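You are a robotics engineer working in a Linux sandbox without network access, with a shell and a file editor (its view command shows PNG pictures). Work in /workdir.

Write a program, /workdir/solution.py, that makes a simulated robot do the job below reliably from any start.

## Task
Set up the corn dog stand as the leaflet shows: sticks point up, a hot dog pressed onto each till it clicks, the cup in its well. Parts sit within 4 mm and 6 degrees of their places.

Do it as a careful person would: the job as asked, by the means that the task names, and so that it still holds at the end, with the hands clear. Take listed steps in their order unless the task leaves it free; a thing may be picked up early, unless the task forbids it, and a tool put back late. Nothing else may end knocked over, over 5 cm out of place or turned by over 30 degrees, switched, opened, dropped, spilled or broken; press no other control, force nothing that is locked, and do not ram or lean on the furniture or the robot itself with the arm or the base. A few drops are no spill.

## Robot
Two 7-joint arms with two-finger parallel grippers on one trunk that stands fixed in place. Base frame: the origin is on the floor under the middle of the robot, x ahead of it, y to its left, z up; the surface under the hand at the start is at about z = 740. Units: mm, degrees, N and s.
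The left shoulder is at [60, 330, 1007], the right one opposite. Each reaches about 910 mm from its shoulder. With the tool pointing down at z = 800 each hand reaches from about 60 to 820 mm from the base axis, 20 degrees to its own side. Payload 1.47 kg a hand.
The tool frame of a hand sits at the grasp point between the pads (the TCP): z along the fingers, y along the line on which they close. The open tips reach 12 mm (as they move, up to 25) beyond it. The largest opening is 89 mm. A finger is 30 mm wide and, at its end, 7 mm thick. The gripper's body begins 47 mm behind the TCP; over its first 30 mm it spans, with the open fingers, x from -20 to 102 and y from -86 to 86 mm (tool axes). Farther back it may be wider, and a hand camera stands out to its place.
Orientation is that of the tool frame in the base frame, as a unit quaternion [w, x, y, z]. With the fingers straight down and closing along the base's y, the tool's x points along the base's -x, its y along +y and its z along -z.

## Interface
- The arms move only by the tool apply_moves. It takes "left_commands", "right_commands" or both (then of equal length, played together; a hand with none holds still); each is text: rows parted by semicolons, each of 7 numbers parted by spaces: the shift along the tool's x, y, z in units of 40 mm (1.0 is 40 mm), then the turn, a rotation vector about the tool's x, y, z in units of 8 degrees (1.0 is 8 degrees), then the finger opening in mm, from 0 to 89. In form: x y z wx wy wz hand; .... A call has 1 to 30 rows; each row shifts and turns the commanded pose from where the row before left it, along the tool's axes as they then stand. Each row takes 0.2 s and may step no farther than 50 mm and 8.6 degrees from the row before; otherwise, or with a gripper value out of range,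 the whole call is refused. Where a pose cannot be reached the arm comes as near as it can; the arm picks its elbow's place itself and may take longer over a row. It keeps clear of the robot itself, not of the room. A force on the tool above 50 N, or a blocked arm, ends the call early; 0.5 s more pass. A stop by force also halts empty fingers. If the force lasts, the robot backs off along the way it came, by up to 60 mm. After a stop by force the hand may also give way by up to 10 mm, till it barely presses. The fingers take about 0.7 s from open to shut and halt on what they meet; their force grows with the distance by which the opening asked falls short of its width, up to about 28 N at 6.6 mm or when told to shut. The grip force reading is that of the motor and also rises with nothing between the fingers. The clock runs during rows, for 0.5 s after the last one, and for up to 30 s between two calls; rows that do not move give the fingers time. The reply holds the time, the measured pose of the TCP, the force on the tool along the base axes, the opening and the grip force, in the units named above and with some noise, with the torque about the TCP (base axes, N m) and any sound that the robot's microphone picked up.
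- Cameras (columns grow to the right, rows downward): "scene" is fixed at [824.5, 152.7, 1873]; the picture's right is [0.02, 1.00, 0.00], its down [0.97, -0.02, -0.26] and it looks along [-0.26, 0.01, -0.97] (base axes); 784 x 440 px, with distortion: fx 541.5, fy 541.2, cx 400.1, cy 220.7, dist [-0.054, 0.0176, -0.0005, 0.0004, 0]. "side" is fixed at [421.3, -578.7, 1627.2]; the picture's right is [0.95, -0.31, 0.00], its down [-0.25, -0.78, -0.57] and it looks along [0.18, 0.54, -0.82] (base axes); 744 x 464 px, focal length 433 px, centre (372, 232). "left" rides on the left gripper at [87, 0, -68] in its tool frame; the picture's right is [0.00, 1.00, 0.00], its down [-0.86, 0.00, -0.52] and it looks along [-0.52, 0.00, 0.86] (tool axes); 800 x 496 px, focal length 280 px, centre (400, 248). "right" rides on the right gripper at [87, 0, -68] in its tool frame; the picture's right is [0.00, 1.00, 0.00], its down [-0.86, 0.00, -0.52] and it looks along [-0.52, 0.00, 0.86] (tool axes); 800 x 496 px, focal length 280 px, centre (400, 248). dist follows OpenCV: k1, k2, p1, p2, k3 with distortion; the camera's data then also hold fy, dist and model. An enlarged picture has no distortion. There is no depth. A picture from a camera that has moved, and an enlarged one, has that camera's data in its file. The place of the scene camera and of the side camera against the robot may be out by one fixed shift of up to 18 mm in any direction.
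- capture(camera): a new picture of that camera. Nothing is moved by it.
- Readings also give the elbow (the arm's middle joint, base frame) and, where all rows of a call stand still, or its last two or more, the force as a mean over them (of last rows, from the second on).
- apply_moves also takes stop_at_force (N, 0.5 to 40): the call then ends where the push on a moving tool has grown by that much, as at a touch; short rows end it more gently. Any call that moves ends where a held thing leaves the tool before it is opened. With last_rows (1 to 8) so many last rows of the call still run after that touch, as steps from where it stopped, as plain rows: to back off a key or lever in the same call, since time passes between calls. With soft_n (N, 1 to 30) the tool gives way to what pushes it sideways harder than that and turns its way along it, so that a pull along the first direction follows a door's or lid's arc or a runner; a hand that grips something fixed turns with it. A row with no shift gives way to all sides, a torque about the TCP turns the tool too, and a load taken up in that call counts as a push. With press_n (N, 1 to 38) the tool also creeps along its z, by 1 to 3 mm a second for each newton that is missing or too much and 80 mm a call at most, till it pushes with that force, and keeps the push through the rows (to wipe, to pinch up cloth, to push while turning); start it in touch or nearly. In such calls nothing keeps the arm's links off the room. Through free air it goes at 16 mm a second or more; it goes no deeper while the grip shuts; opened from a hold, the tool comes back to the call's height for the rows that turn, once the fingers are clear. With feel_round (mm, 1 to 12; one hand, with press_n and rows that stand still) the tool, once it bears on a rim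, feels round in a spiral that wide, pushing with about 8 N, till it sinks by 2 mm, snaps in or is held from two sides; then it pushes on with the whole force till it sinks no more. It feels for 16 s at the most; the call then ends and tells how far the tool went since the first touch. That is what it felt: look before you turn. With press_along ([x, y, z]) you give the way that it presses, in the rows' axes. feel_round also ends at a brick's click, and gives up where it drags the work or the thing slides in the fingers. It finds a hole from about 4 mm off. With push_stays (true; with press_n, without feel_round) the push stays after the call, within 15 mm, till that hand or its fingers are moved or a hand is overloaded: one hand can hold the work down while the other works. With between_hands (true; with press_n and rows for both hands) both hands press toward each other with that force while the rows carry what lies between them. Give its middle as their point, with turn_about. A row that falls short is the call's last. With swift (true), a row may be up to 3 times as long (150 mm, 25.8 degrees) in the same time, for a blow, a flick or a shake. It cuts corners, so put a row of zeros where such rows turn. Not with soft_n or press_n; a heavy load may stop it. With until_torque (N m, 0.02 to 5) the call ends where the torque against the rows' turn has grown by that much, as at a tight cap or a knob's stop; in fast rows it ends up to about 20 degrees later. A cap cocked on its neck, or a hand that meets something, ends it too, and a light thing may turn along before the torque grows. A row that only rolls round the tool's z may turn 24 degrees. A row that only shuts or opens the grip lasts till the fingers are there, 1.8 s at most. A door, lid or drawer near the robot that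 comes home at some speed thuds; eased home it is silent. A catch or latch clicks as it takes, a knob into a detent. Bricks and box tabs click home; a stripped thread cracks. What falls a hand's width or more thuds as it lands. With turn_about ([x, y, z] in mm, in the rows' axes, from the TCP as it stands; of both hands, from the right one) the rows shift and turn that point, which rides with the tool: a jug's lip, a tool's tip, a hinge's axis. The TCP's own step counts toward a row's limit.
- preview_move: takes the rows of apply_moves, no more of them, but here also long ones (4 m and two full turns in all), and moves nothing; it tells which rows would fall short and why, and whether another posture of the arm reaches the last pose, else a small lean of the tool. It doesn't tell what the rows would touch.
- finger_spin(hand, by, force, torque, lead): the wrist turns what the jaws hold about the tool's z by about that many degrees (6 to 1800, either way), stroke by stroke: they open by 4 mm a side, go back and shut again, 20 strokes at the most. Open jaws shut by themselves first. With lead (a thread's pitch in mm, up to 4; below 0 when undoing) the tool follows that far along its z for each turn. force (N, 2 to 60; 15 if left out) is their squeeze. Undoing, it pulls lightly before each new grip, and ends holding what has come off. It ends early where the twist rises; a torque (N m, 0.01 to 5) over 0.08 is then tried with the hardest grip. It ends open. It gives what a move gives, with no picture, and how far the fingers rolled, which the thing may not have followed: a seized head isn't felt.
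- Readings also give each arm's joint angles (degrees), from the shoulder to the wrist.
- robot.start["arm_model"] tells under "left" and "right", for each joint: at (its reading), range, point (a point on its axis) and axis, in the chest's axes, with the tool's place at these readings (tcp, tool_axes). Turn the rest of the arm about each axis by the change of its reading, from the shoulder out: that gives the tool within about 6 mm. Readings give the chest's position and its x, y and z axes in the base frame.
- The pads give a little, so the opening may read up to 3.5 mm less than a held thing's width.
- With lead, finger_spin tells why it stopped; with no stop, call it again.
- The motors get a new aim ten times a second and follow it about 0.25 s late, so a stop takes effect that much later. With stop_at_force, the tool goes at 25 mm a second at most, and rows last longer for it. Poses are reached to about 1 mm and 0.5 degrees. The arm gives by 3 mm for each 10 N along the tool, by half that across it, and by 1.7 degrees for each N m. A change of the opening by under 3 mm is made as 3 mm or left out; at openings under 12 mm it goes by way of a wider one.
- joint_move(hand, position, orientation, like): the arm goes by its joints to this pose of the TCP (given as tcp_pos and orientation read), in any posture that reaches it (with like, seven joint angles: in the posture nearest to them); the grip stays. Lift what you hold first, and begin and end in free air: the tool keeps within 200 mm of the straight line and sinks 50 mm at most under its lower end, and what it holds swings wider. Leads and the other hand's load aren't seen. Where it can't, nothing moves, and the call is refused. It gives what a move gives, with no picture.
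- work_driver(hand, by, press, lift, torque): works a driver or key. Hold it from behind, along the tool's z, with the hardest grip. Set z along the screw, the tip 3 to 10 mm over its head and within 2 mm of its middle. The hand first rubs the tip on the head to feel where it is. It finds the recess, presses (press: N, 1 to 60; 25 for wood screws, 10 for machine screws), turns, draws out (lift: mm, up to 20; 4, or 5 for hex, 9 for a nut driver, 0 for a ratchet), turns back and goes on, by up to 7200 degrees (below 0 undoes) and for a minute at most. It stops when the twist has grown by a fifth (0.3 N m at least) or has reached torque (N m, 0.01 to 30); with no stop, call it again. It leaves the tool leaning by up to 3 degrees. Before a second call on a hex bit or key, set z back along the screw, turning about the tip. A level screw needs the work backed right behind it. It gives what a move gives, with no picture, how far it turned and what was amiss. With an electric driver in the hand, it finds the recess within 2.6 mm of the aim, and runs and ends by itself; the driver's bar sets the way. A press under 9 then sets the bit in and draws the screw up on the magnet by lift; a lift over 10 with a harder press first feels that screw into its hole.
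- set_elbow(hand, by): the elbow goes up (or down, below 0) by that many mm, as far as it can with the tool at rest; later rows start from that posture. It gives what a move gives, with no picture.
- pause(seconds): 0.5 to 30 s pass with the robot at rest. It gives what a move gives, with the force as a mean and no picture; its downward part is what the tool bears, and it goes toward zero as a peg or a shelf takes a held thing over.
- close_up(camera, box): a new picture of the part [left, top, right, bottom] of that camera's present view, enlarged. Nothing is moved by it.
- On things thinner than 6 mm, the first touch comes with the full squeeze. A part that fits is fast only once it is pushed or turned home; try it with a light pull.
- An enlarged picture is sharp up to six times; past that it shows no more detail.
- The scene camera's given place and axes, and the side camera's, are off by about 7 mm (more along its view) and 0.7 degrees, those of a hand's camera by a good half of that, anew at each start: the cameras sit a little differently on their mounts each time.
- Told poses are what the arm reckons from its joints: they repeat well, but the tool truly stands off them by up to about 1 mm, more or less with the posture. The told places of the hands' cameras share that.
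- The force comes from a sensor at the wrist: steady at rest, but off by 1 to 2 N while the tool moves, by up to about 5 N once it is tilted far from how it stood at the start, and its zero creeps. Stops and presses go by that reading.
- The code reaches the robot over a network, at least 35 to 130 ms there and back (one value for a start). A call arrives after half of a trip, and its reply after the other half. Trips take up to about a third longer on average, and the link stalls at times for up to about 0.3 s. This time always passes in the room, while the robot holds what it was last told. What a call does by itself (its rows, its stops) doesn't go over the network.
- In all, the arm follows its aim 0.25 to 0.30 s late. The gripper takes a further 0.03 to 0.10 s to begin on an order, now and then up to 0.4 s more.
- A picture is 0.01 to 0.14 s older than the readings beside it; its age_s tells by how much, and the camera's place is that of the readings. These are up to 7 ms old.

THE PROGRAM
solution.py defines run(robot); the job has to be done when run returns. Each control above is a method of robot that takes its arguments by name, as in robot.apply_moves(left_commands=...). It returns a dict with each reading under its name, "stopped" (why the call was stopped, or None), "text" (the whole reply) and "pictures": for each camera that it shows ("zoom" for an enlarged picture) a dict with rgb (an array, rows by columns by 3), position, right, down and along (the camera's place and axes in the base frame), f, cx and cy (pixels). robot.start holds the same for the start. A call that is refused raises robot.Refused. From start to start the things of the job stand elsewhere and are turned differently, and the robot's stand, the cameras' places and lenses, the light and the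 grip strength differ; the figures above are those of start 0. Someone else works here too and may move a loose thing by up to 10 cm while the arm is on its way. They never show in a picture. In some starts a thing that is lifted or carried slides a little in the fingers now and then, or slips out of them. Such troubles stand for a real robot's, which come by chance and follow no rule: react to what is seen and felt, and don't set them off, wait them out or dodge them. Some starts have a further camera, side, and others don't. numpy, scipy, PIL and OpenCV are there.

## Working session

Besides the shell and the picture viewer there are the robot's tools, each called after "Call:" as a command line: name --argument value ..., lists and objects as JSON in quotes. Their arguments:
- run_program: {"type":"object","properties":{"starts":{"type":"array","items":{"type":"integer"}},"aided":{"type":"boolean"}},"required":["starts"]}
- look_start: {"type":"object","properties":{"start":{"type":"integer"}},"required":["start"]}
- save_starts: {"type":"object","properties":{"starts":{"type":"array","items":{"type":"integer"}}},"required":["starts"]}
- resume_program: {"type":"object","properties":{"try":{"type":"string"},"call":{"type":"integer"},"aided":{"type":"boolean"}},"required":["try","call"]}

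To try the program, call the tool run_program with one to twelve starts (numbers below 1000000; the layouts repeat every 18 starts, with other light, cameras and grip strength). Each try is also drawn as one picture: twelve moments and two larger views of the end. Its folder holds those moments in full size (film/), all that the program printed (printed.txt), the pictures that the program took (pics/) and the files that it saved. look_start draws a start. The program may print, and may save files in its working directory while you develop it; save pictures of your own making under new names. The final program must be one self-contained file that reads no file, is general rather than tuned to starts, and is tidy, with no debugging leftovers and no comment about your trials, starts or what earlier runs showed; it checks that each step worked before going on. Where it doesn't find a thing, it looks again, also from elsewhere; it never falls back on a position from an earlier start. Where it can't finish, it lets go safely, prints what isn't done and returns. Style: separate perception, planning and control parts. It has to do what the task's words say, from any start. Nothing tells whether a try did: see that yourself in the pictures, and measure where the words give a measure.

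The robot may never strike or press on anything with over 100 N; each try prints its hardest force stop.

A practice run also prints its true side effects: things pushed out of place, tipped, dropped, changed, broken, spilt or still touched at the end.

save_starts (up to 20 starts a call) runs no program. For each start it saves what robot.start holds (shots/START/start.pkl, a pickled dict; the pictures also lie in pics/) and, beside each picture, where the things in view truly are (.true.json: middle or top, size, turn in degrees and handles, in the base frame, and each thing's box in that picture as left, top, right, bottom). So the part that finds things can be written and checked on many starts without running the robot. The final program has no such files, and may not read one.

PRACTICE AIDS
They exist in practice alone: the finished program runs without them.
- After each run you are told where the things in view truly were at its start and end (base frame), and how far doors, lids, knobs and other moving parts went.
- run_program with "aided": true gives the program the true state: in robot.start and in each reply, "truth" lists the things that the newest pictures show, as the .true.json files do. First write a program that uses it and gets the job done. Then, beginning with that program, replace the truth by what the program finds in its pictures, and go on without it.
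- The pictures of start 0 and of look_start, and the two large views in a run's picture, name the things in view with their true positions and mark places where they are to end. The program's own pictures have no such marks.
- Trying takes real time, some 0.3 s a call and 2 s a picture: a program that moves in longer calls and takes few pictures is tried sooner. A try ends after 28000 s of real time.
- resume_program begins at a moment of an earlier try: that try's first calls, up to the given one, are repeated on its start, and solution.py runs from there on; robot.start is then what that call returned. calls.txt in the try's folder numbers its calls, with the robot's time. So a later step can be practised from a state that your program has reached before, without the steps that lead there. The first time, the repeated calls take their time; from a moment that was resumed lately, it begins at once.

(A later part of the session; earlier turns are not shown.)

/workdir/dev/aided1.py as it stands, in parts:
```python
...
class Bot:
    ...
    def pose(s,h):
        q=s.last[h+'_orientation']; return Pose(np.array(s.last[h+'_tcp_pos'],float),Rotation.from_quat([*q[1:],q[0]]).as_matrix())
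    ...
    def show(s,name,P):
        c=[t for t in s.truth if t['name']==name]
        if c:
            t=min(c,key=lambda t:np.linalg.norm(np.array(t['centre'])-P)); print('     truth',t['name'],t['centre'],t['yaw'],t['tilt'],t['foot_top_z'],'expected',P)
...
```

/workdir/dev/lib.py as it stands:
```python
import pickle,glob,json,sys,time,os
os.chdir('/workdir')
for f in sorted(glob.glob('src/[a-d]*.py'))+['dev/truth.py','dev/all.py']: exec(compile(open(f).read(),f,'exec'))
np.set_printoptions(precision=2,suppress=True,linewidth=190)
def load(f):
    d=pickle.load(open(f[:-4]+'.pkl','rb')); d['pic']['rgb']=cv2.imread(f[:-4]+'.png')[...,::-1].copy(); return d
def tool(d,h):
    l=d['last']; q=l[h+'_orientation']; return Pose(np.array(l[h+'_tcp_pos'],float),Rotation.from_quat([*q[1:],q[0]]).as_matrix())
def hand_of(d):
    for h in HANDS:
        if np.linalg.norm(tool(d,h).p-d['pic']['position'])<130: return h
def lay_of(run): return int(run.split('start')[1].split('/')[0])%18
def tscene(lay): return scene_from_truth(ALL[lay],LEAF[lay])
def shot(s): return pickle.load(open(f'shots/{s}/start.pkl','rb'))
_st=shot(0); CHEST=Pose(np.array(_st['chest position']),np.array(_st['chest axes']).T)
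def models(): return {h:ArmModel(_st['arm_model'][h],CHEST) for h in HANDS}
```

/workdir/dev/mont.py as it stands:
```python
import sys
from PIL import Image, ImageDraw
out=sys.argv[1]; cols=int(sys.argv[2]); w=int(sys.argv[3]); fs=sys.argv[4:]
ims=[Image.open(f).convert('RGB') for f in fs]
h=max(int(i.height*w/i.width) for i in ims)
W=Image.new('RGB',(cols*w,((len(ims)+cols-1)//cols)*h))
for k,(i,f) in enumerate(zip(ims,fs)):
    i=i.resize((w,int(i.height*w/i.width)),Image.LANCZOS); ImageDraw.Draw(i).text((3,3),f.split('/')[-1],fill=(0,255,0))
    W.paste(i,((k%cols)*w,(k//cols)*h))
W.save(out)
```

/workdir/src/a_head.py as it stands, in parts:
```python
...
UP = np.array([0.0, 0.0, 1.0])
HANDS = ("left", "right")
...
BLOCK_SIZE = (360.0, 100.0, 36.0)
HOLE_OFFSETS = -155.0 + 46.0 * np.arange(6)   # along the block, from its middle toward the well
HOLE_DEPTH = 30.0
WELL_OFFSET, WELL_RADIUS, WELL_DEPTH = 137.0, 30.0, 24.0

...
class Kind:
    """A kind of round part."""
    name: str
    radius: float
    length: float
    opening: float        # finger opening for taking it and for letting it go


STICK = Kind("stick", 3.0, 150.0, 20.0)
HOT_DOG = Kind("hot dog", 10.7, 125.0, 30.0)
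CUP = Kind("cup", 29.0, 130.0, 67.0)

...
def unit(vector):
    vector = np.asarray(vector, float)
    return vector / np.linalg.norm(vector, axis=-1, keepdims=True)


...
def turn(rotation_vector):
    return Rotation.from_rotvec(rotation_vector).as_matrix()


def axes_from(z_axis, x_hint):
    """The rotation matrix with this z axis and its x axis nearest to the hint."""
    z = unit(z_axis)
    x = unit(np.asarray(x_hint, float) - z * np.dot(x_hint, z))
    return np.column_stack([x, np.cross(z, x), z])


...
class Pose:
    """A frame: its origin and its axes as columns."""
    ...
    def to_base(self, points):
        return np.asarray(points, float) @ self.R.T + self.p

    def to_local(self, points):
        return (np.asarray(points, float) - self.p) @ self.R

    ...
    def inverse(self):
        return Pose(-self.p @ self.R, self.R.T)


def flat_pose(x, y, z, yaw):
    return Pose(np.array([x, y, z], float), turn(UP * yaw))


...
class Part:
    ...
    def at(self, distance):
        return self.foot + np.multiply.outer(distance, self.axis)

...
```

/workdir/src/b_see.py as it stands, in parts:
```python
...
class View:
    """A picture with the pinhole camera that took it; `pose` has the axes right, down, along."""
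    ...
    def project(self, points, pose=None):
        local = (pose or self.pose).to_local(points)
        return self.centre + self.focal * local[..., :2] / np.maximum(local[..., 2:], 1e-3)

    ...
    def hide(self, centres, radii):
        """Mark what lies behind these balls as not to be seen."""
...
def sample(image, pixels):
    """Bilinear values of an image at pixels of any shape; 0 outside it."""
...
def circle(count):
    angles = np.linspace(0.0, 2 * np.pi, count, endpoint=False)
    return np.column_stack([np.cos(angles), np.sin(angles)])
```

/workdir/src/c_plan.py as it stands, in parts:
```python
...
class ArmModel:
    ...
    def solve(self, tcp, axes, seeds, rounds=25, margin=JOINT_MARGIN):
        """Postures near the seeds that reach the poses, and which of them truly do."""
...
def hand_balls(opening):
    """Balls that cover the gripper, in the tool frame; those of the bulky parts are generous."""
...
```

```bash
cd /workdir; cat >> src/b_see.py <<'E'


# ---- outlines: what the edges of a thing look like from an eye ------------------------

@dataclass
class Outline:
    """Points on visible edges, the edges' directions there, and which of the points show."""
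    points: np.ndarray
    tangents: np.ndarray
    shown: np.ndarray

    @staticmethod
    def join(*outlines):
        return Outline(np.vstack([o.points for o in outlines]), np.vstack([o.tangents for o in outlines]),
                       np.concatenate([o.shown for o in outlines]))

    def moved(self, pose):
        return Outline(pose.to_base(self.points), self.tangents @ pose.R.T, self.shown)


def rectangle_outline(length, width, z, spacing=5.0):
    corners = np.array([[1, 1, 0], [-1, 1, 0], [-1, -1, 0], [1, -1, 0]]) * [length / 2, width / 2, 0] + z * UP
    sides = []
    for start, end in zip(corners, np.roll(corners, 1, 0)):
        points = np.linspace(start, end, int(np.linalg.norm(end - start) / spacing))[1:-1]
        sides.append(Outline(points, np.tile(unit(end - start), (len(points), 1)), np.ones(len(points), bool)))
    return Outline.join(*sides)


def ring_outline(centre, radius, count):
    spokes = np.column_stack([circle(count), np.zeros(count)])
    return Outline(centre + radius * spokes, np.cross(UP, spokes), np.ones(count, bool))


def block_outline(block, eye, holes):
    """The edges of the block's top, of its well and of these holes."""
    eye = block.to_local(eye)
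    edges = [rectangle_outline(*BLOCK_SIZE[:2], 0.0), ring_outline([WELL_OFFSET, 0, 0], WELL_MOUTH, 24)]
    for number in holes:
        mouth = np.array([HOLE_OFFSETS[number], 0.0, 0.0])
        throat = ring_outline(mouth - CHAMFER * UP, HOLE_RADIUS, 12)
        exits = throat.points + (eye - throat.points) * CHAMFER / (eye[2] + CHAMFER)
        throat.shown = np.linalg.norm(exits - mouth, axis=1) < HOLE_RADIUS + CHAMFER - 0.3
        edges.append(throat)
    return Outline.join(*edges).moved(block)


def side_outline(part, eye, distances):
    """Both sides of a part's cylinder, at these distances from its foot."""
    offset = eye - part.foot
    toward = offset - part.axis * (offset @ part.axis)
    cosine = min(part.kind.radius / np.linalg.norm(toward), 1.0)
    toward, side = cosine * unit(toward), np.sqrt(1 - cosine ** 2) * unit(np.cross(part.axis, toward))
    points = np.vstack([part.at(distances) + part.kind.radius * (toward + way * side) for way in (1, -1)])
    return Outline(points, np.tile(part.axis, (len(points), 1)), np.ones(len(points), bool))


def end_outline(part, eye, way, count=11):
    """The silhouette round the part's foot (way -1) or head (way 1)."""
    ray = unit((part.head if way > 0 else part.foot) - eye)
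    side = unit(np.cross(part.axis, ray))
    angles = np.linspace(-1.15, 1.15, count)[:, None]
    normals = way * np.cos(angles) * np.cross(ray, side) + np.sin(angles) * side
    along = normals @ part.axis
    spokes = normals - along[:, None] * part.axis
    across = np.maximum(np.linalg.norm(spokes, axis=1), 1e-6)
    distances, radii = np.array(part.kind.profile).T
    outermost = np.argmax(np.outer(along, distances) + np.outer(across, radii), 1)
    points = part.at(distances[outermost]) + spokes * (radii[outermost] / across)[:, None]
    return Outline(points, np.cross(normals, ray), np.ones(count, bool))


# ---- fitting an outline to the edges in pictures --------------------------------------

EDGE_CONTRAST = 2.0        # grey levels per pixel that count as an edge


def in_picture(view, outline):
    """The outline's pixels, its normals there, and which of its points can be seen."""
    pixels = view.project(outline.points)
    planes = np.cross(outline.tangents, outline.points - view.pose.p) @ view.pose.R
    return pixels, unit(planes[:, :2] + 1e-9), outline.shown & (sample(view.open, pixels) > 0.99)


def nearest_edges(view, pixels, normals, reach):
    """Along each normal, how far off the best edge within reach lies, and its contrast."""
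    offsets = np.arange(-reach - 2.5, reach + 2.6, 0.5)
    lines = pixels[:, None] + offsets[:, None] * normals[:, None]
    beside = (normals[:, ::-1] * [1, -1])[:, None]
    colours = sum(sample(view.rgb, lines + step * beside) for step in (-1.0, 0.0, 1.0)) / 3
    slope = 2 * np.sqrt((ndimage.gaussian_filter1d(colours, 1.6, 1, order=1) ** 2).mean(2))
    before, here, after = slope[:, 4:-6], slope[:, 5:-5], slope[:, 6:-4]
    offsets = offsets[5:-5]
    merit = here * np.exp(-(offsets / reach) ** 2) * ((here > before) & (here >= after))
    best = np.arange(len(pixels)), merit.argmax(1)
    bend = np.minimum(before - 2 * here + after, -1e-6)[best]
    offset = offsets[best[1]] + np.clip(0.25 * (before - after)[best] / bend, -0.25, 0.25)
    return offset, here[best] * (merit[best] > 0)


@dataclass
class Fit:
    values: np.ndarray
    spread: np.ndarray      # how uncertain each value is
    seen: np.ndarray        # for each point of the outline: could it be seen
    matched: np.ndarray     # and does an edge run through it

    def support(self, which=slice(None)):
        return self.matched[which].sum() / max(self.seen[which].sum(), 1)


def fit_outline(views, outline_of, spread, reaches, start=None):
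    """The values for which outline_of(values, view) runs along the pictures' edges.

    The values are expected to be 0 give or take spread; edges are sought within each reach (pixels)
    in turn.
    """
    spread = np.asarray(spread, float)
    values = np.zeros(len(spread)) if start is None else np.array(start, float)

    def pixels_at(trial):
        return np.vstack([view.project(outline_of(trial, view).points) for view in views])

    for reach in reaches:
        found = []
        for view in views:
            pixels, normals, seen = in_picture(view, outline_of(values, view))
            found.append((pixels, normals, seen, *nearest_edges(view, pixels, normals, reach)))
        pixels, normals, seen, offsets, contrast = (np.concatenate(column) for column in zip(*found))
        steps = np.diag(spread * 1e-3)
        slopes = np.column_stack([((pixels_at(values + step) - pixels) * normals).sum(1) for step in steps]) * 1e3
        trust = seen * np.clip(contrast / EDGE_CONTRAST - 0.5, 0.0, 1.0)
        change, misfit = np.zeros(len(spread)), offsets
        for tolerance in np.geomspace(reach, max(0.5, reach / 6), 6):
            weights = trust / (1 + (misfit / tolerance) ** 2) ** 2
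            normal = slopes.T @ (weights[:, None] * slopes) + np.eye(len(spread))
            change = np.linalg.solve(normal, slopes.T @ (weights * offsets) - values / spread)
            misfit = offsets - slopes @ change
        values = values + change * spread
    return Fit(values, spread * np.sqrt(np.diag(np.linalg.inv(normal))), seen,
               seen & (contrast > EDGE_CONTRAST) & (np.abs(misfit) < 1.0))


def nudge(values):
    """The small motion with this shift and this rotation vector."""
    return Pose(np.asarray(values[:3], float), turn(values[3:6]))


def slid(pose, values):
    """The level pose shifted along its own x, y and z and turned about its z."""
    return pose @ flat_pose(*values[:4])
E
python - <<'E'
s=open('/workdir/src/a_head.py').read()
s=s.replace("""HOLE_DEPTH = 30.0
WELL_OFFSET, WELL_RADIUS, WELL_DEPTH = 137.0, 30.0, 24.0""","""HOLE_RADIUS, HOLE_DEPTH, CHAMFER = 3.5, 30.0, 2.0
WELL_OFFSET, WELL_MOUTH, WELL_DEPTH = 137.0, 32.0, 24.0""")
s=s.replace("""    opening: float        # finger opening for taking it and for letting it go
""","""    opening: float        # finger opening for taking it and for letting it go
    profile: tuple        # (distance from the foot, radius) along its outside
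""")
s=s.replace("""STICK = Kind("stick", 3.0, 150.0, 20.0)
HOT_DOG = Kind("hot dog", 10.7, 125.0, 30.0)
CUP = Kind("cup", 29.0, 130.0, 67.0)""","""STICK = Kind("stick", 3.0, 150.0, 20.0, ((0, 3), (137, 3), (150, 0.9)))
HOT_DOG = Kind("hot dog", 10.7, 125.0, 30.0, ((0, 7), (4, 9.5), (10, 10.7), (114, 10.7), (119, 9.5), (123, 6), (125, 2)))
CUP = Kind("cup", 29.0, 130.0, 67.0, ((0, 29), (130, 29)))""")
open('/workdir/src/a_head.py','w').write(s)
E
cat >> dev/lib.py <<'E'
MOUNT=Pose(np.array([87.,0,-68]),Rotation.from_matrix(np.array([[0,1,0],[-.856,0,-.517],[-.517,0,.856]]).T).as_matrix())
def hview(d,corr=None,hide=True):
    v=View(d['pic'],corr); h=hand_of(d); v.tool=tool(d,h) if h else None
    if h and hide:
        c,r=hand_balls(d['last'][h+'_width']); v.hide(v.tool.to_base(c),r+(1.5 if corr else 5))
    return v
def draw(view,outs,name,scale=2,fit=None,crop=None):
    im=view.rgb*(0.55+0.45*view.open[...,None]); im=cv2.resize(im.astype(np.uint8),None,fx=scale,fy=scale,interpolation=cv2.INTER_CUBIC)
    for o in outs:
        p,n,s=in_picture(view,o)
        for i,(a,b) in enumerate(zip(p,s)):
            if abs(a).max()<5000: cv2.circle(im,tuple(int(round(((x+.5)*scale-.5)*16)) for x in a),20,(0,255,0) if b and (fit is None or fit[i]) else (255,0,255) if b else (0,0,255),-1,cv2.LINE_AA,4)
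    if crop: im=im[crop[1]*scale:crop[3]*scale,crop[0]*scale:crop[2]*scale]
    cv2.imwrite(name,im[...,::-1])
E
cat > /tmp/c2.py <<'E'
exec(open('/workdir/dev/lib.py').read())
for s in range(2,7):
  for h in HANDS:
    ds=[load(f) for f in sorted(glob.glob(f'runs/008_start{s}/*calib.png'))]; ds=[d for d in ds if hand_of(d)==h]
    if len(ds)<3: continue
    B=tscene(s).block
    print(s,h,'told cam in tool',[np.round((tool(d,h).inverse()@View(d['pic']).told).p,1).tolist() for d in ds],[np.degrees(Rotation.from_matrix(MOUNT.R.T@tool(d,h).R.T@View(d['pic']).told.R).as_rotvec()).round(2).tolist() for d in ds])
    for mode in ('cam','tcp'):
        vs=[hview(d) for d in ds]
        if mode=='tcp':
            for v in vs: v.pose=v.tool@MOUNT
        holes=range(6) if h=='left' else []
        def out(x,v):
            m=v.pose@nudge(x[4:]).inverse()@v.pose.inverse(); b=m@slid(B,x)
            return block_outline(b,v.pose.p,holes)
        t=time.time(); f=fit_outline(vs,out,[10,10,3,.05,4,4,4,.01,.01,.01],(14,8,4,2,2))
        print('   ',mode,'blk',f.values[:3],np.degrees(f.values[3]).round(2),'mount',f.values[4:7],np.degrees(f.values[7:]),'sup %.2f'%f.support(),'sp',f.spread[[0,1,2,4,5,6]],'%.1fs'%(time.time()-t))
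        corr=nudge(f.values[4:]); B2=slid(B,f.values); r=[]
        for v in vs:
            v.pose=v.pose@corr; g=fit_outline([v],lambda x,v:block_outline(slid(B2,x),v.pose.p,holes),[3,3,3,.02],(3,2,2)); r.append(str(g.values[:3].round(1))+'%.2f'%g.support())
        print('        per view',*r)
E
OMP_NUM_THREADS=1 python /tmp/c2.py
```

```text
2 left told cam in tool [[87.2, -0.9, -67.6], [87.5, 0.0, -68.0], [86.8, 0.9, -67.5]] [[-0.1, 0.02, 0.1], [-0.01, -0.1, 0.08], [0.04, -0.1, 0.15]]
    cam blk [-2.04  0.26 -1.94] 0.03 mount [-2.93  0.77 -3.53] [ 0.18 -0.11  0.07] sup 0.94 sp [0.09 0.06 2.4  1.11 1.31 2.06] 0.1s
        per view [ 0. -0. -0.]0.96 [-0.1  0.   0.2]0.91 [ 0.   0.  -0.1]0.93
    tcp blk [-1.43  0.17 -1.9 ] 0.08 mount [-4.07  0.85 -3.2 ] [0.19 0.01 0.18] sup 0.92 sp [0.09 0.06 2.4  1.11 1.31 2.06] 0.1s
        per view [-0.  -0.1 -0.1]0.97 [-0.1  0.1 -0.1]0.91 [ 0.1 -0.1  0.2]0.91
2 right told cam in tool [[86.6, -0.5, -68.4], [86.3, -0.4, -69.4], [85.1, 0.6, -68.4], [86.7, 1.5, -69.0]] [[-0.16, -0.16, 0.01], [0.0, -0.02, 0.09], [0.03, -0.06, 0.01], [0.04, -0.14, 0.18]]
    cam blk [0.91 0.55 1.18] -0.09 mount [ 1.56 -0.37  1.05] [-0.15 -0.72  0.54] sup 0.90 sp [0.11 0.06 0.21 0.43 0.45 0.23] 0.1s
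        per view [ 0.1 -0.   0. ]0.92 [-0.1  0.   0. ]0.93 [ 0.2  0.  -0.2]0.91 [ 0. -0.  0.]0.86
    tcp blk [ 0.12 -0.25  0.24] 0.25 mount [ 0.56 -0.08  1.41] [-0.17 -0.55  0.34] sup 0.90 sp [0.11 0.06 0.21 0.44 0.47 0.23] 0.1s
        per view [-0.1 -0.1  0.1]0.91 [ 0.  -0.  -0.2]0.92 [ 0.  -0.1  0.3]0.91 [-0.   0.  -0.1]0.86
3 left told cam in tool [[87.3, -0.7, -67.9], [87.2, -0.8, -67.4], [87.1, 0.8, -68.0], [85.6, 0.6, -67.9]] [[-0.02, 0.03, -0.07], [-0.04, 0.1, -0.05], [0.0, -0.03, -0.02], [0.01, -0.03, -0.09]]
    cam blk [-0.7  -1.02  0.85] -0.8 mount [ 3.63 -3.16 -3.39] [-0.19 -0.24  0.46] sup 0.94 sp [0.13 0.05 0.42 0.58 0.47 0.41] 0.1s
        per view [ 0.3 -0.1 -0.1]0.92 [-0.1  0.1 -0.1]0.92 [-0.1 -0.1  0.4]0.97 [ 0.1 -0.   0.1]0.96
    tcp blk [-0.22 -0.45  1.2 ] -0.57 mount [ 3.47 -3.29 -3.56] [-0.26 -0.18  0.19] sup 0.95 sp [0.13 0.05 0.41 0.58 0.47 0.4 ] 0.1s
        per view [ 0.2 -0.  -0.1]0.92 [-0.   0.   0.1]0.93 [-0.3 -0.2  0.4]0.97 [0.6 0.  0.1]0.97
3 right told cam in tool [[87.7, -1.0, -68.7], [87.3, -1.0, -68.6], [85.4, -0.5, -68.6], [85.5, 0.4, -68.7]] [[0.02, -0.12, -0.02], [0.09, -0.01, -0.03], [0.04, -0.03, -0.04], [-0.06, 0.04, -0.06]]
    cam blk [-0.06  1.53 -0.32] -1.08 mount [ 2.18  4.74 -0.69] [ 0.31 -0.11  0.6 ] sup 0.92 sp [0.13 0.06 0.39 0.58 0.56 0.35] 0.1s
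        per view [-0.3  0.1  0. ]0.93 [-0.1 -0.   0.3]0.93 [ 0.3 -0.1 -0.4]0.93 [0.3 0.1 0.2]0.91
    tcp blk [-0.03 -0.03 -1.28] -0.12 mount [ 1.71  3.98 -0.24] [ 0.19  0.15 -0.35] sup 0.92 sp [0.09 0.06 0.39 0.61 0.52 0.34] 0.1s
        per view [ 0.  -0.1 -0.1]0.92 [-0.2  0.2 -0.1]0.91 [ 0.2 -0.2 -0. ]0.95 [-0.1  0.1 -0.1]0.90
4 left told cam in tool [[87.0, -0.8, -67.7], [86.9, -1.0, -67.7], [87.8, 0.6, -67.9], [86.1, 1.1, -67.8]] [[-0.15, 0.11, 0.03], [0.02, 0.04, -0.03], [0.05, 0.06, -0.05], [-0.06, -0.07, -0.02]]
    cam blk [-1.53  1.29  0.78] -0.01 mount [ 0.07 -0.73 -3.65] [0.06 0.03 0.4 ] sup 0.92 sp [0.09 0.06 0.23 0.46 0.47 0.24] 0.1s
        per view [-0.1  0.   0.1]0.95 [ 0.  -0.   0.1]0.96 [ 0.   0.  -0.1]0.93 [ 0.1 -0.   0. ]0.86
    tcp blk [-1.08  0.85 -0.73] -0.4 mount [ 1.65 -0.76 -1.83] [ 0.07 -0.24  0.69] sup 0.87 sp [0.1  0.06 0.24 0.47 0.57 0.25] 0.1s
        per view [-0.2  0.  -0.1]0.94 [ 0.1 -0.1  0.1]0.91 [ 1.4 -0.   0.1]0.93 [-0.2  0.  -0.1]0.86
5 left told cam in tool [[86.0, -0.7, -68.3], [86.4, -1.0, -67.3], [87.2, -0.3, -67.7], [86.3, 0.7, -68.0]] [[-0.09, 0.05, 0.09], [0.08, -0.08, 0.16], [0.03, 0.04, 0.17], [-0.01, 0.05, -0.06]]
    cam blk [ 1.31 -0.06  0.48] 0.42 mount [1.76 4.54 5.67] [0.22 0.13 0.19] sup 0.85 sp [0.12 0.06 0.2  0.39 0.55 0.23] 0.1s
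        per view [-0.8 -0.2  0.7]0.88 [ 0.1 -0.  -0.1]0.89 [ 0.4 -0.  -0.6]0.88 [-0.3  0.2  0.4]0.92
    tcp blk [ 0.12 -0.24 -1.79] 0.3 mount [2.96 3.36 8.45] [ 0.03 -0.07  0.36] sup 0.90 sp [0.09 0.06 0.21 0.39 0.48 0.22] 0.1s
        per view [ 0.1 -0.   0. ]0.86 [-0.1  0.   0.1]0.91 [-0.2  0.  -0.4]0.88 [-0.  -0.   0.1]0.87
5 right told cam in tool [[87.1, -0.6, -69.2], [85.5, 0.4, -68.6], [86.5, 0.5, -68.5]] [[-0.1, -0.12, 0.04], [0.09, 0.11, 0.05], [0.04, -0.0, -0.02]]
    cam blk [-0.88 -1.24  4.05] -0.16 mount [ 2.53 -5.17  5.23] [-0.21  0.03 -0.12] sup 0.93 sp [0.12 0.06 2.4  1.11 1.3  2.06] 0.1s
        per view [0.1 0.1 0.5]0.91 [ 0.3 -0.  -0.1]0.98 [ 0.1  0.2 -0.4]0.95
    tcp blk [-0.04 -0.66  3.43] -0.11 mount [ 3.67 -3.54  5.22] [ 0.   -0.14 -0.19] sup 0.94 sp [0.11 0.06 2.4  1.1  1.32 2.06] 0.0s
        per view [ 0.1 -0.  -0. ]0.90 [0.  0.1 0.4]0.98 [-0.2 -0.1  0.2]0.95
6 left told cam in tool [[85.1, -0.8, -67.7], [85.8, -0.3, -68.9], [87.0, -0.7, -67.9], [87.5, -0.1, -67.8]] [[-0.02, -0.01, 0.11], [0.01, 0.07, 0.01], [-0.12, 0.01, 0.04], [-0.02, 0.02, 0.11]]
    cam blk [ 0.68 -0.07  1.12] -0.28 mount [ 2.16  2.94 -3.53] [-0.02  0.3   0.49] sup 0.94 sp [0.1  0.05 0.34 0.54 0.43 0.33] 0.1s
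        per view [-0.3 -0.1 -0.1]0.93 [0.2 0.  0.2]0.94 [-0.1 -0.   0.1]0.97 [ 0.1  0.1 -0.3]1.00
    tcp blk [-0.24  0.76 -0.98] 0.03 mount [ 2.02  3.37 -1.27] [0.06 0.38 0.26] sup 0.95 sp [0.1  0.05 0.33 0.54 0.44 0.31] 0.1s
        per view [0.1 0.1 0.2]0.94 [-0.2 -0.1 -0.1]0.94 [ 0.3 -0.1  0.2]0.97 [-0.1 -0.   0. ]1.00
6 right told cam in tool [[84.8, 0.2, -68.6], [86.4, -0.5, -68.8], [86.7, 1.0, -68.7], [87.5, 0.1, -68.6]] [[-0.14, -0.04, -0.07], [-0.03, 0.05, 0.06], [-0.01, -0.0, -0.04], [0.01, -0.04, 0.04]]
    cam blk [-2.36 -0.06  1.53] 0.11 mount [-2.96 -4.81 -4.37] [ 0.24  0.01 -0.5 ] sup 0.91 sp [0.25 0.06 0.64 0.66 0.73 0.61] 0.1s
        per view [-0.7 -0.1  0.1]0.95 [ 0.2  0.1 -0.4]0.93 [-0.4 -0.3  0.7]0.88 [-1.1 -0.   0.1]0.90
    tcp blk [-1.12  0.25 -0.72] -0.12 mount [-2.54 -5.12 -2.66] [ 0.19 -0.14 -0.29] sup 0.91 sp [0.2  0.06 0.53 0.68 0.62 0.48] 0.1s
        per view [ 0.   0.1 -0.1]0.97 [ 0.  -0.3 -0.3]0.93 [-0.5 -0.2  0.7]0.88 [-0.6 -0.1  0.3]0.90
```

```bash
cd /workdir; cat >> dev/lib.py <<'E'
_cal={}
def calib(run,h):
    if (run,h) not in _cal:
        ds=[load(f) for f in sorted(glob.glob(f'runs/{run}/*calib.png'))]; ds=[d for d in ds if hand_of(d)==h]
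        if len(ds)<3: _cal[run,h]=None; return None
        B=tscene(lay_of(run)).block; vs=[hview(d) for d in ds]
        for v in vs: v.pose=v.tool@MOUNT
        def out(x,v):
            m=v.pose@nudge(x[4:]).inverse()@v.pose.inverse()
            return block_outline(m@slid(B,x),v.pose.p,range(6) if h=='left' else [])
        f=fit_outline(vs,out,[10,10,.02,.05,4,4,4,.01,.01,.01],(14,8,4,2,2))
        _cal[run,h]=(MOUNT@nudge(f.values[4:]),slid(B,f.values))
    return _cal[run,h]
def cview(f):
    d=load(f); h=hand_of(d); c=calib(f.split('/')[1],h)
    if c is None: return None,d
    v=View(d['pic']); v.tool=tool(d,h); v.pose=v.tool@c[0]; v.hand=h
    cc,r=hand_balls(d['last'][h+'_width']); v.hide(v.tool.to_base(cc),r+1)
    return v,d
def part_frame(p,hint=UP): return Pose(p.middle,axes_from(p.axis,hint))
def varied(p,x,hint=UP):
    F=part_frame(p,hint); return p.moved(F@nudge([*x[:5],0])@F.inverse())
E
cat > /tmp/c3.py <<'E'
exec(open('/workdir/dev/lib.py').read())
def dog(x):
    R=10.7+x[0]; r0=7+x[1]; a=10+x[2]; b=11+x[3]; t=np.linspace(0,np.pi/2,9)
    return Kind('d',R,125.,30,tuple(zip(a*(1-np.cos(t)),r0+(R-r0)*np.sin(t)))+tuple(zip(125-b+b*np.sin(t),R*np.cos(t))))
def stick(x):
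    R=3+x[0]; return Kind('s',R,150.,20,((0,R+x[3]),(0.6,R),(137+x[1]*5,R),(150,0.9+x[2])))
for s in (2,3,5,6):
    run=f'008_start{s}'; sc=tscene(s)
    for f in sorted(glob.glob(f'runs/{run}/*hover.png'))[:12:2]:
        v,d=cview(f)
        if v is None: continue
        p=min(sc.loose,key=lambda p:np.linalg.norm(p.middle-v.tool.p)); mk=dog if p.kind is HOT_DOG else stick
        def out(x,v):
            q=replace(varied(p,x),kind=mk(x[5:])); e=v.pose.p
            return Outline.join(side_outline(q,e,np.linspace(14,q.kind.length-16,30)),end_outline(q,e,-1,21),end_outline(q,e,1,21))
        g=fit_outline([v],out,[2,2,2,.03,.01,1,2,4,4] if mk is dog else [2,2,2,.03,.01,.3,.5,.5,.3],(5,3,2,2,2))
        print(s,p.kind.name,'up,side,along',g.values[:3],np.degrees(g.values[3:5]),'shape',g.values[5:],'sup %.2f'%g.support(),g.seen.sum())
        if s==5: draw(v,[out(g.values,v)],f'/tmp/o_{p.kind.name[0]}.png',3,g.matched,(300,150,500,470))
E
OMP_NUM_THREADS=1 python /tmp/c3.py; python dev/mont.py /tmp/m1.png 2 600 /tmp/o_s.png /tmp/o_h.png
```

```text
2 stick up,side,along [-0.48  0.51  0.39] [-0.22  0.05] shape [-0.19  0.   -0.15 -0.12] sup 1.00 102
2 stick up,side,along [-0.18  0.84  0.53] [-0.02  0.06] shape [-0.18  0.   -0.16 -0.13] sup 1.00 102
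2 stick up,side,along [0.01 0.59 1.06] [-0.08  0.08] shape [-0.18  0.   -0.13 -0.13] sup 0.99 102
2 hot dog up,side,along [-1.15 -0.4   0.52] [0.08 0.03] shape [ 0.12 -1.58  1.67 -0.11] sup 0.88 102
2 hot dog up,side,along [-0.97 -0.34  1.46] [0.07 0.06] shape [ 0.08 -1.63  2.24  0.07] sup 0.89 102
2 hot dog up,side,along [-1.17 -0.04  0.87] [0.04 0.02] shape [ 0.07 -1.55  1.3  -0.22] sup 0.91 102
3 stick up,side,along [-0.37 -0.12  0.84] [-0.16  0.06] shape [-0.19  0.   -0.09 -0.13] sup 1.00 102
3 stick up,side,along [-0.3   0.89  0.09] [-0.22  0.04] shape [-0.15  0.   -0.16 -0.13] sup 1.00 102
3 stick up,side,along [-0.52  1.05  0.4 ] [-0.14  0.05] shape [-0.12  0.   -0.13 -0.13] sup 1.00 102
3 hot dog up,side,along [-0.36  0.54 -0.05] [-0.1   0.05] shape [ 0.17 -1.63  1.76  0.42] sup 0.90 102
3 hot dog up,side,along [-0.51 -0.92  1.18] [-0.23  0.06] shape [ 0.11 -1.7   2.11  0.05] sup 0.88 102
3 hot dog up,side,along [-0.41  0.05  0.66] [-0.32  0.06] shape [ 0.12 -1.84  1.57  0.32] sup 0.90 102
5 stick up,side,along [-1.08 -0.25  0.59] [0.09 0.06] shape [-0.22  0.   -0.1  -0.15] sup 0.93 102
5 stick up,side,along [-1.03 -0.16  1.21] [0.21 0.1 ] shape [-0.12  0.   -0.08 -0.15] sup 1.00 102
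5 stick up,side,along [-1.18 -0.03  0.25] [0.21 0.05] shape [-0.16  0.   -0.11 -0.15] sup 1.00 102
5 hot dog up,side,along [-0.64 -2.12  1.75] [-0.1   0.05] shape [ 0.17 -1.39  1.79 -0.27] sup 0.90 102
5 hot dog up,side,along [-0.64 -1.06  1.97] [-0.09  0.01] shape [ 0.18 -1.41  1.85 -0.46] sup 0.95 102
5 hot dog up,side,along [-0.83 -1.41  1.72] [-0.05  0.05] shape [ 0.2  -1.43  1.83 -0.23] sup 0.97 102
6 stick up,side,along [-0.68 -0.96  0.48] [-0.17  0.06] shape [-0.15  0.   -0.15 -0.14] sup 1.00 102
6 stick up,side,along [-0.52 -0.68  0.23] [-0.04  0.04] shape [-0.16  0.   -0.15 -0.12] sup 1.00 102
6 stick up,side,along [-0.25 -1.09  1.15] [-0.22  0.07] shape [-0.12  0.   -0.17 -0.13] sup 1.00 102
6 hot dog up,side,along [-0.67 -0.24  0.12] [-0.05 -0.01] shape [ 0.14 -1.13  1.74 -0.12] sup 0.90 102
6 hot dog up,side,along [-0.39 -0.23 -0.68] [ 0.06 -0.05] shape [ 0.07 -1.44  2.2  -0.21] sup 0.94 102
6 hot dog up,side,along [-0.65 -1.21  0.01] [0.02 0.01] shape [ 0.08 -1.27  1.88  0.08] sup 0.89 102
```

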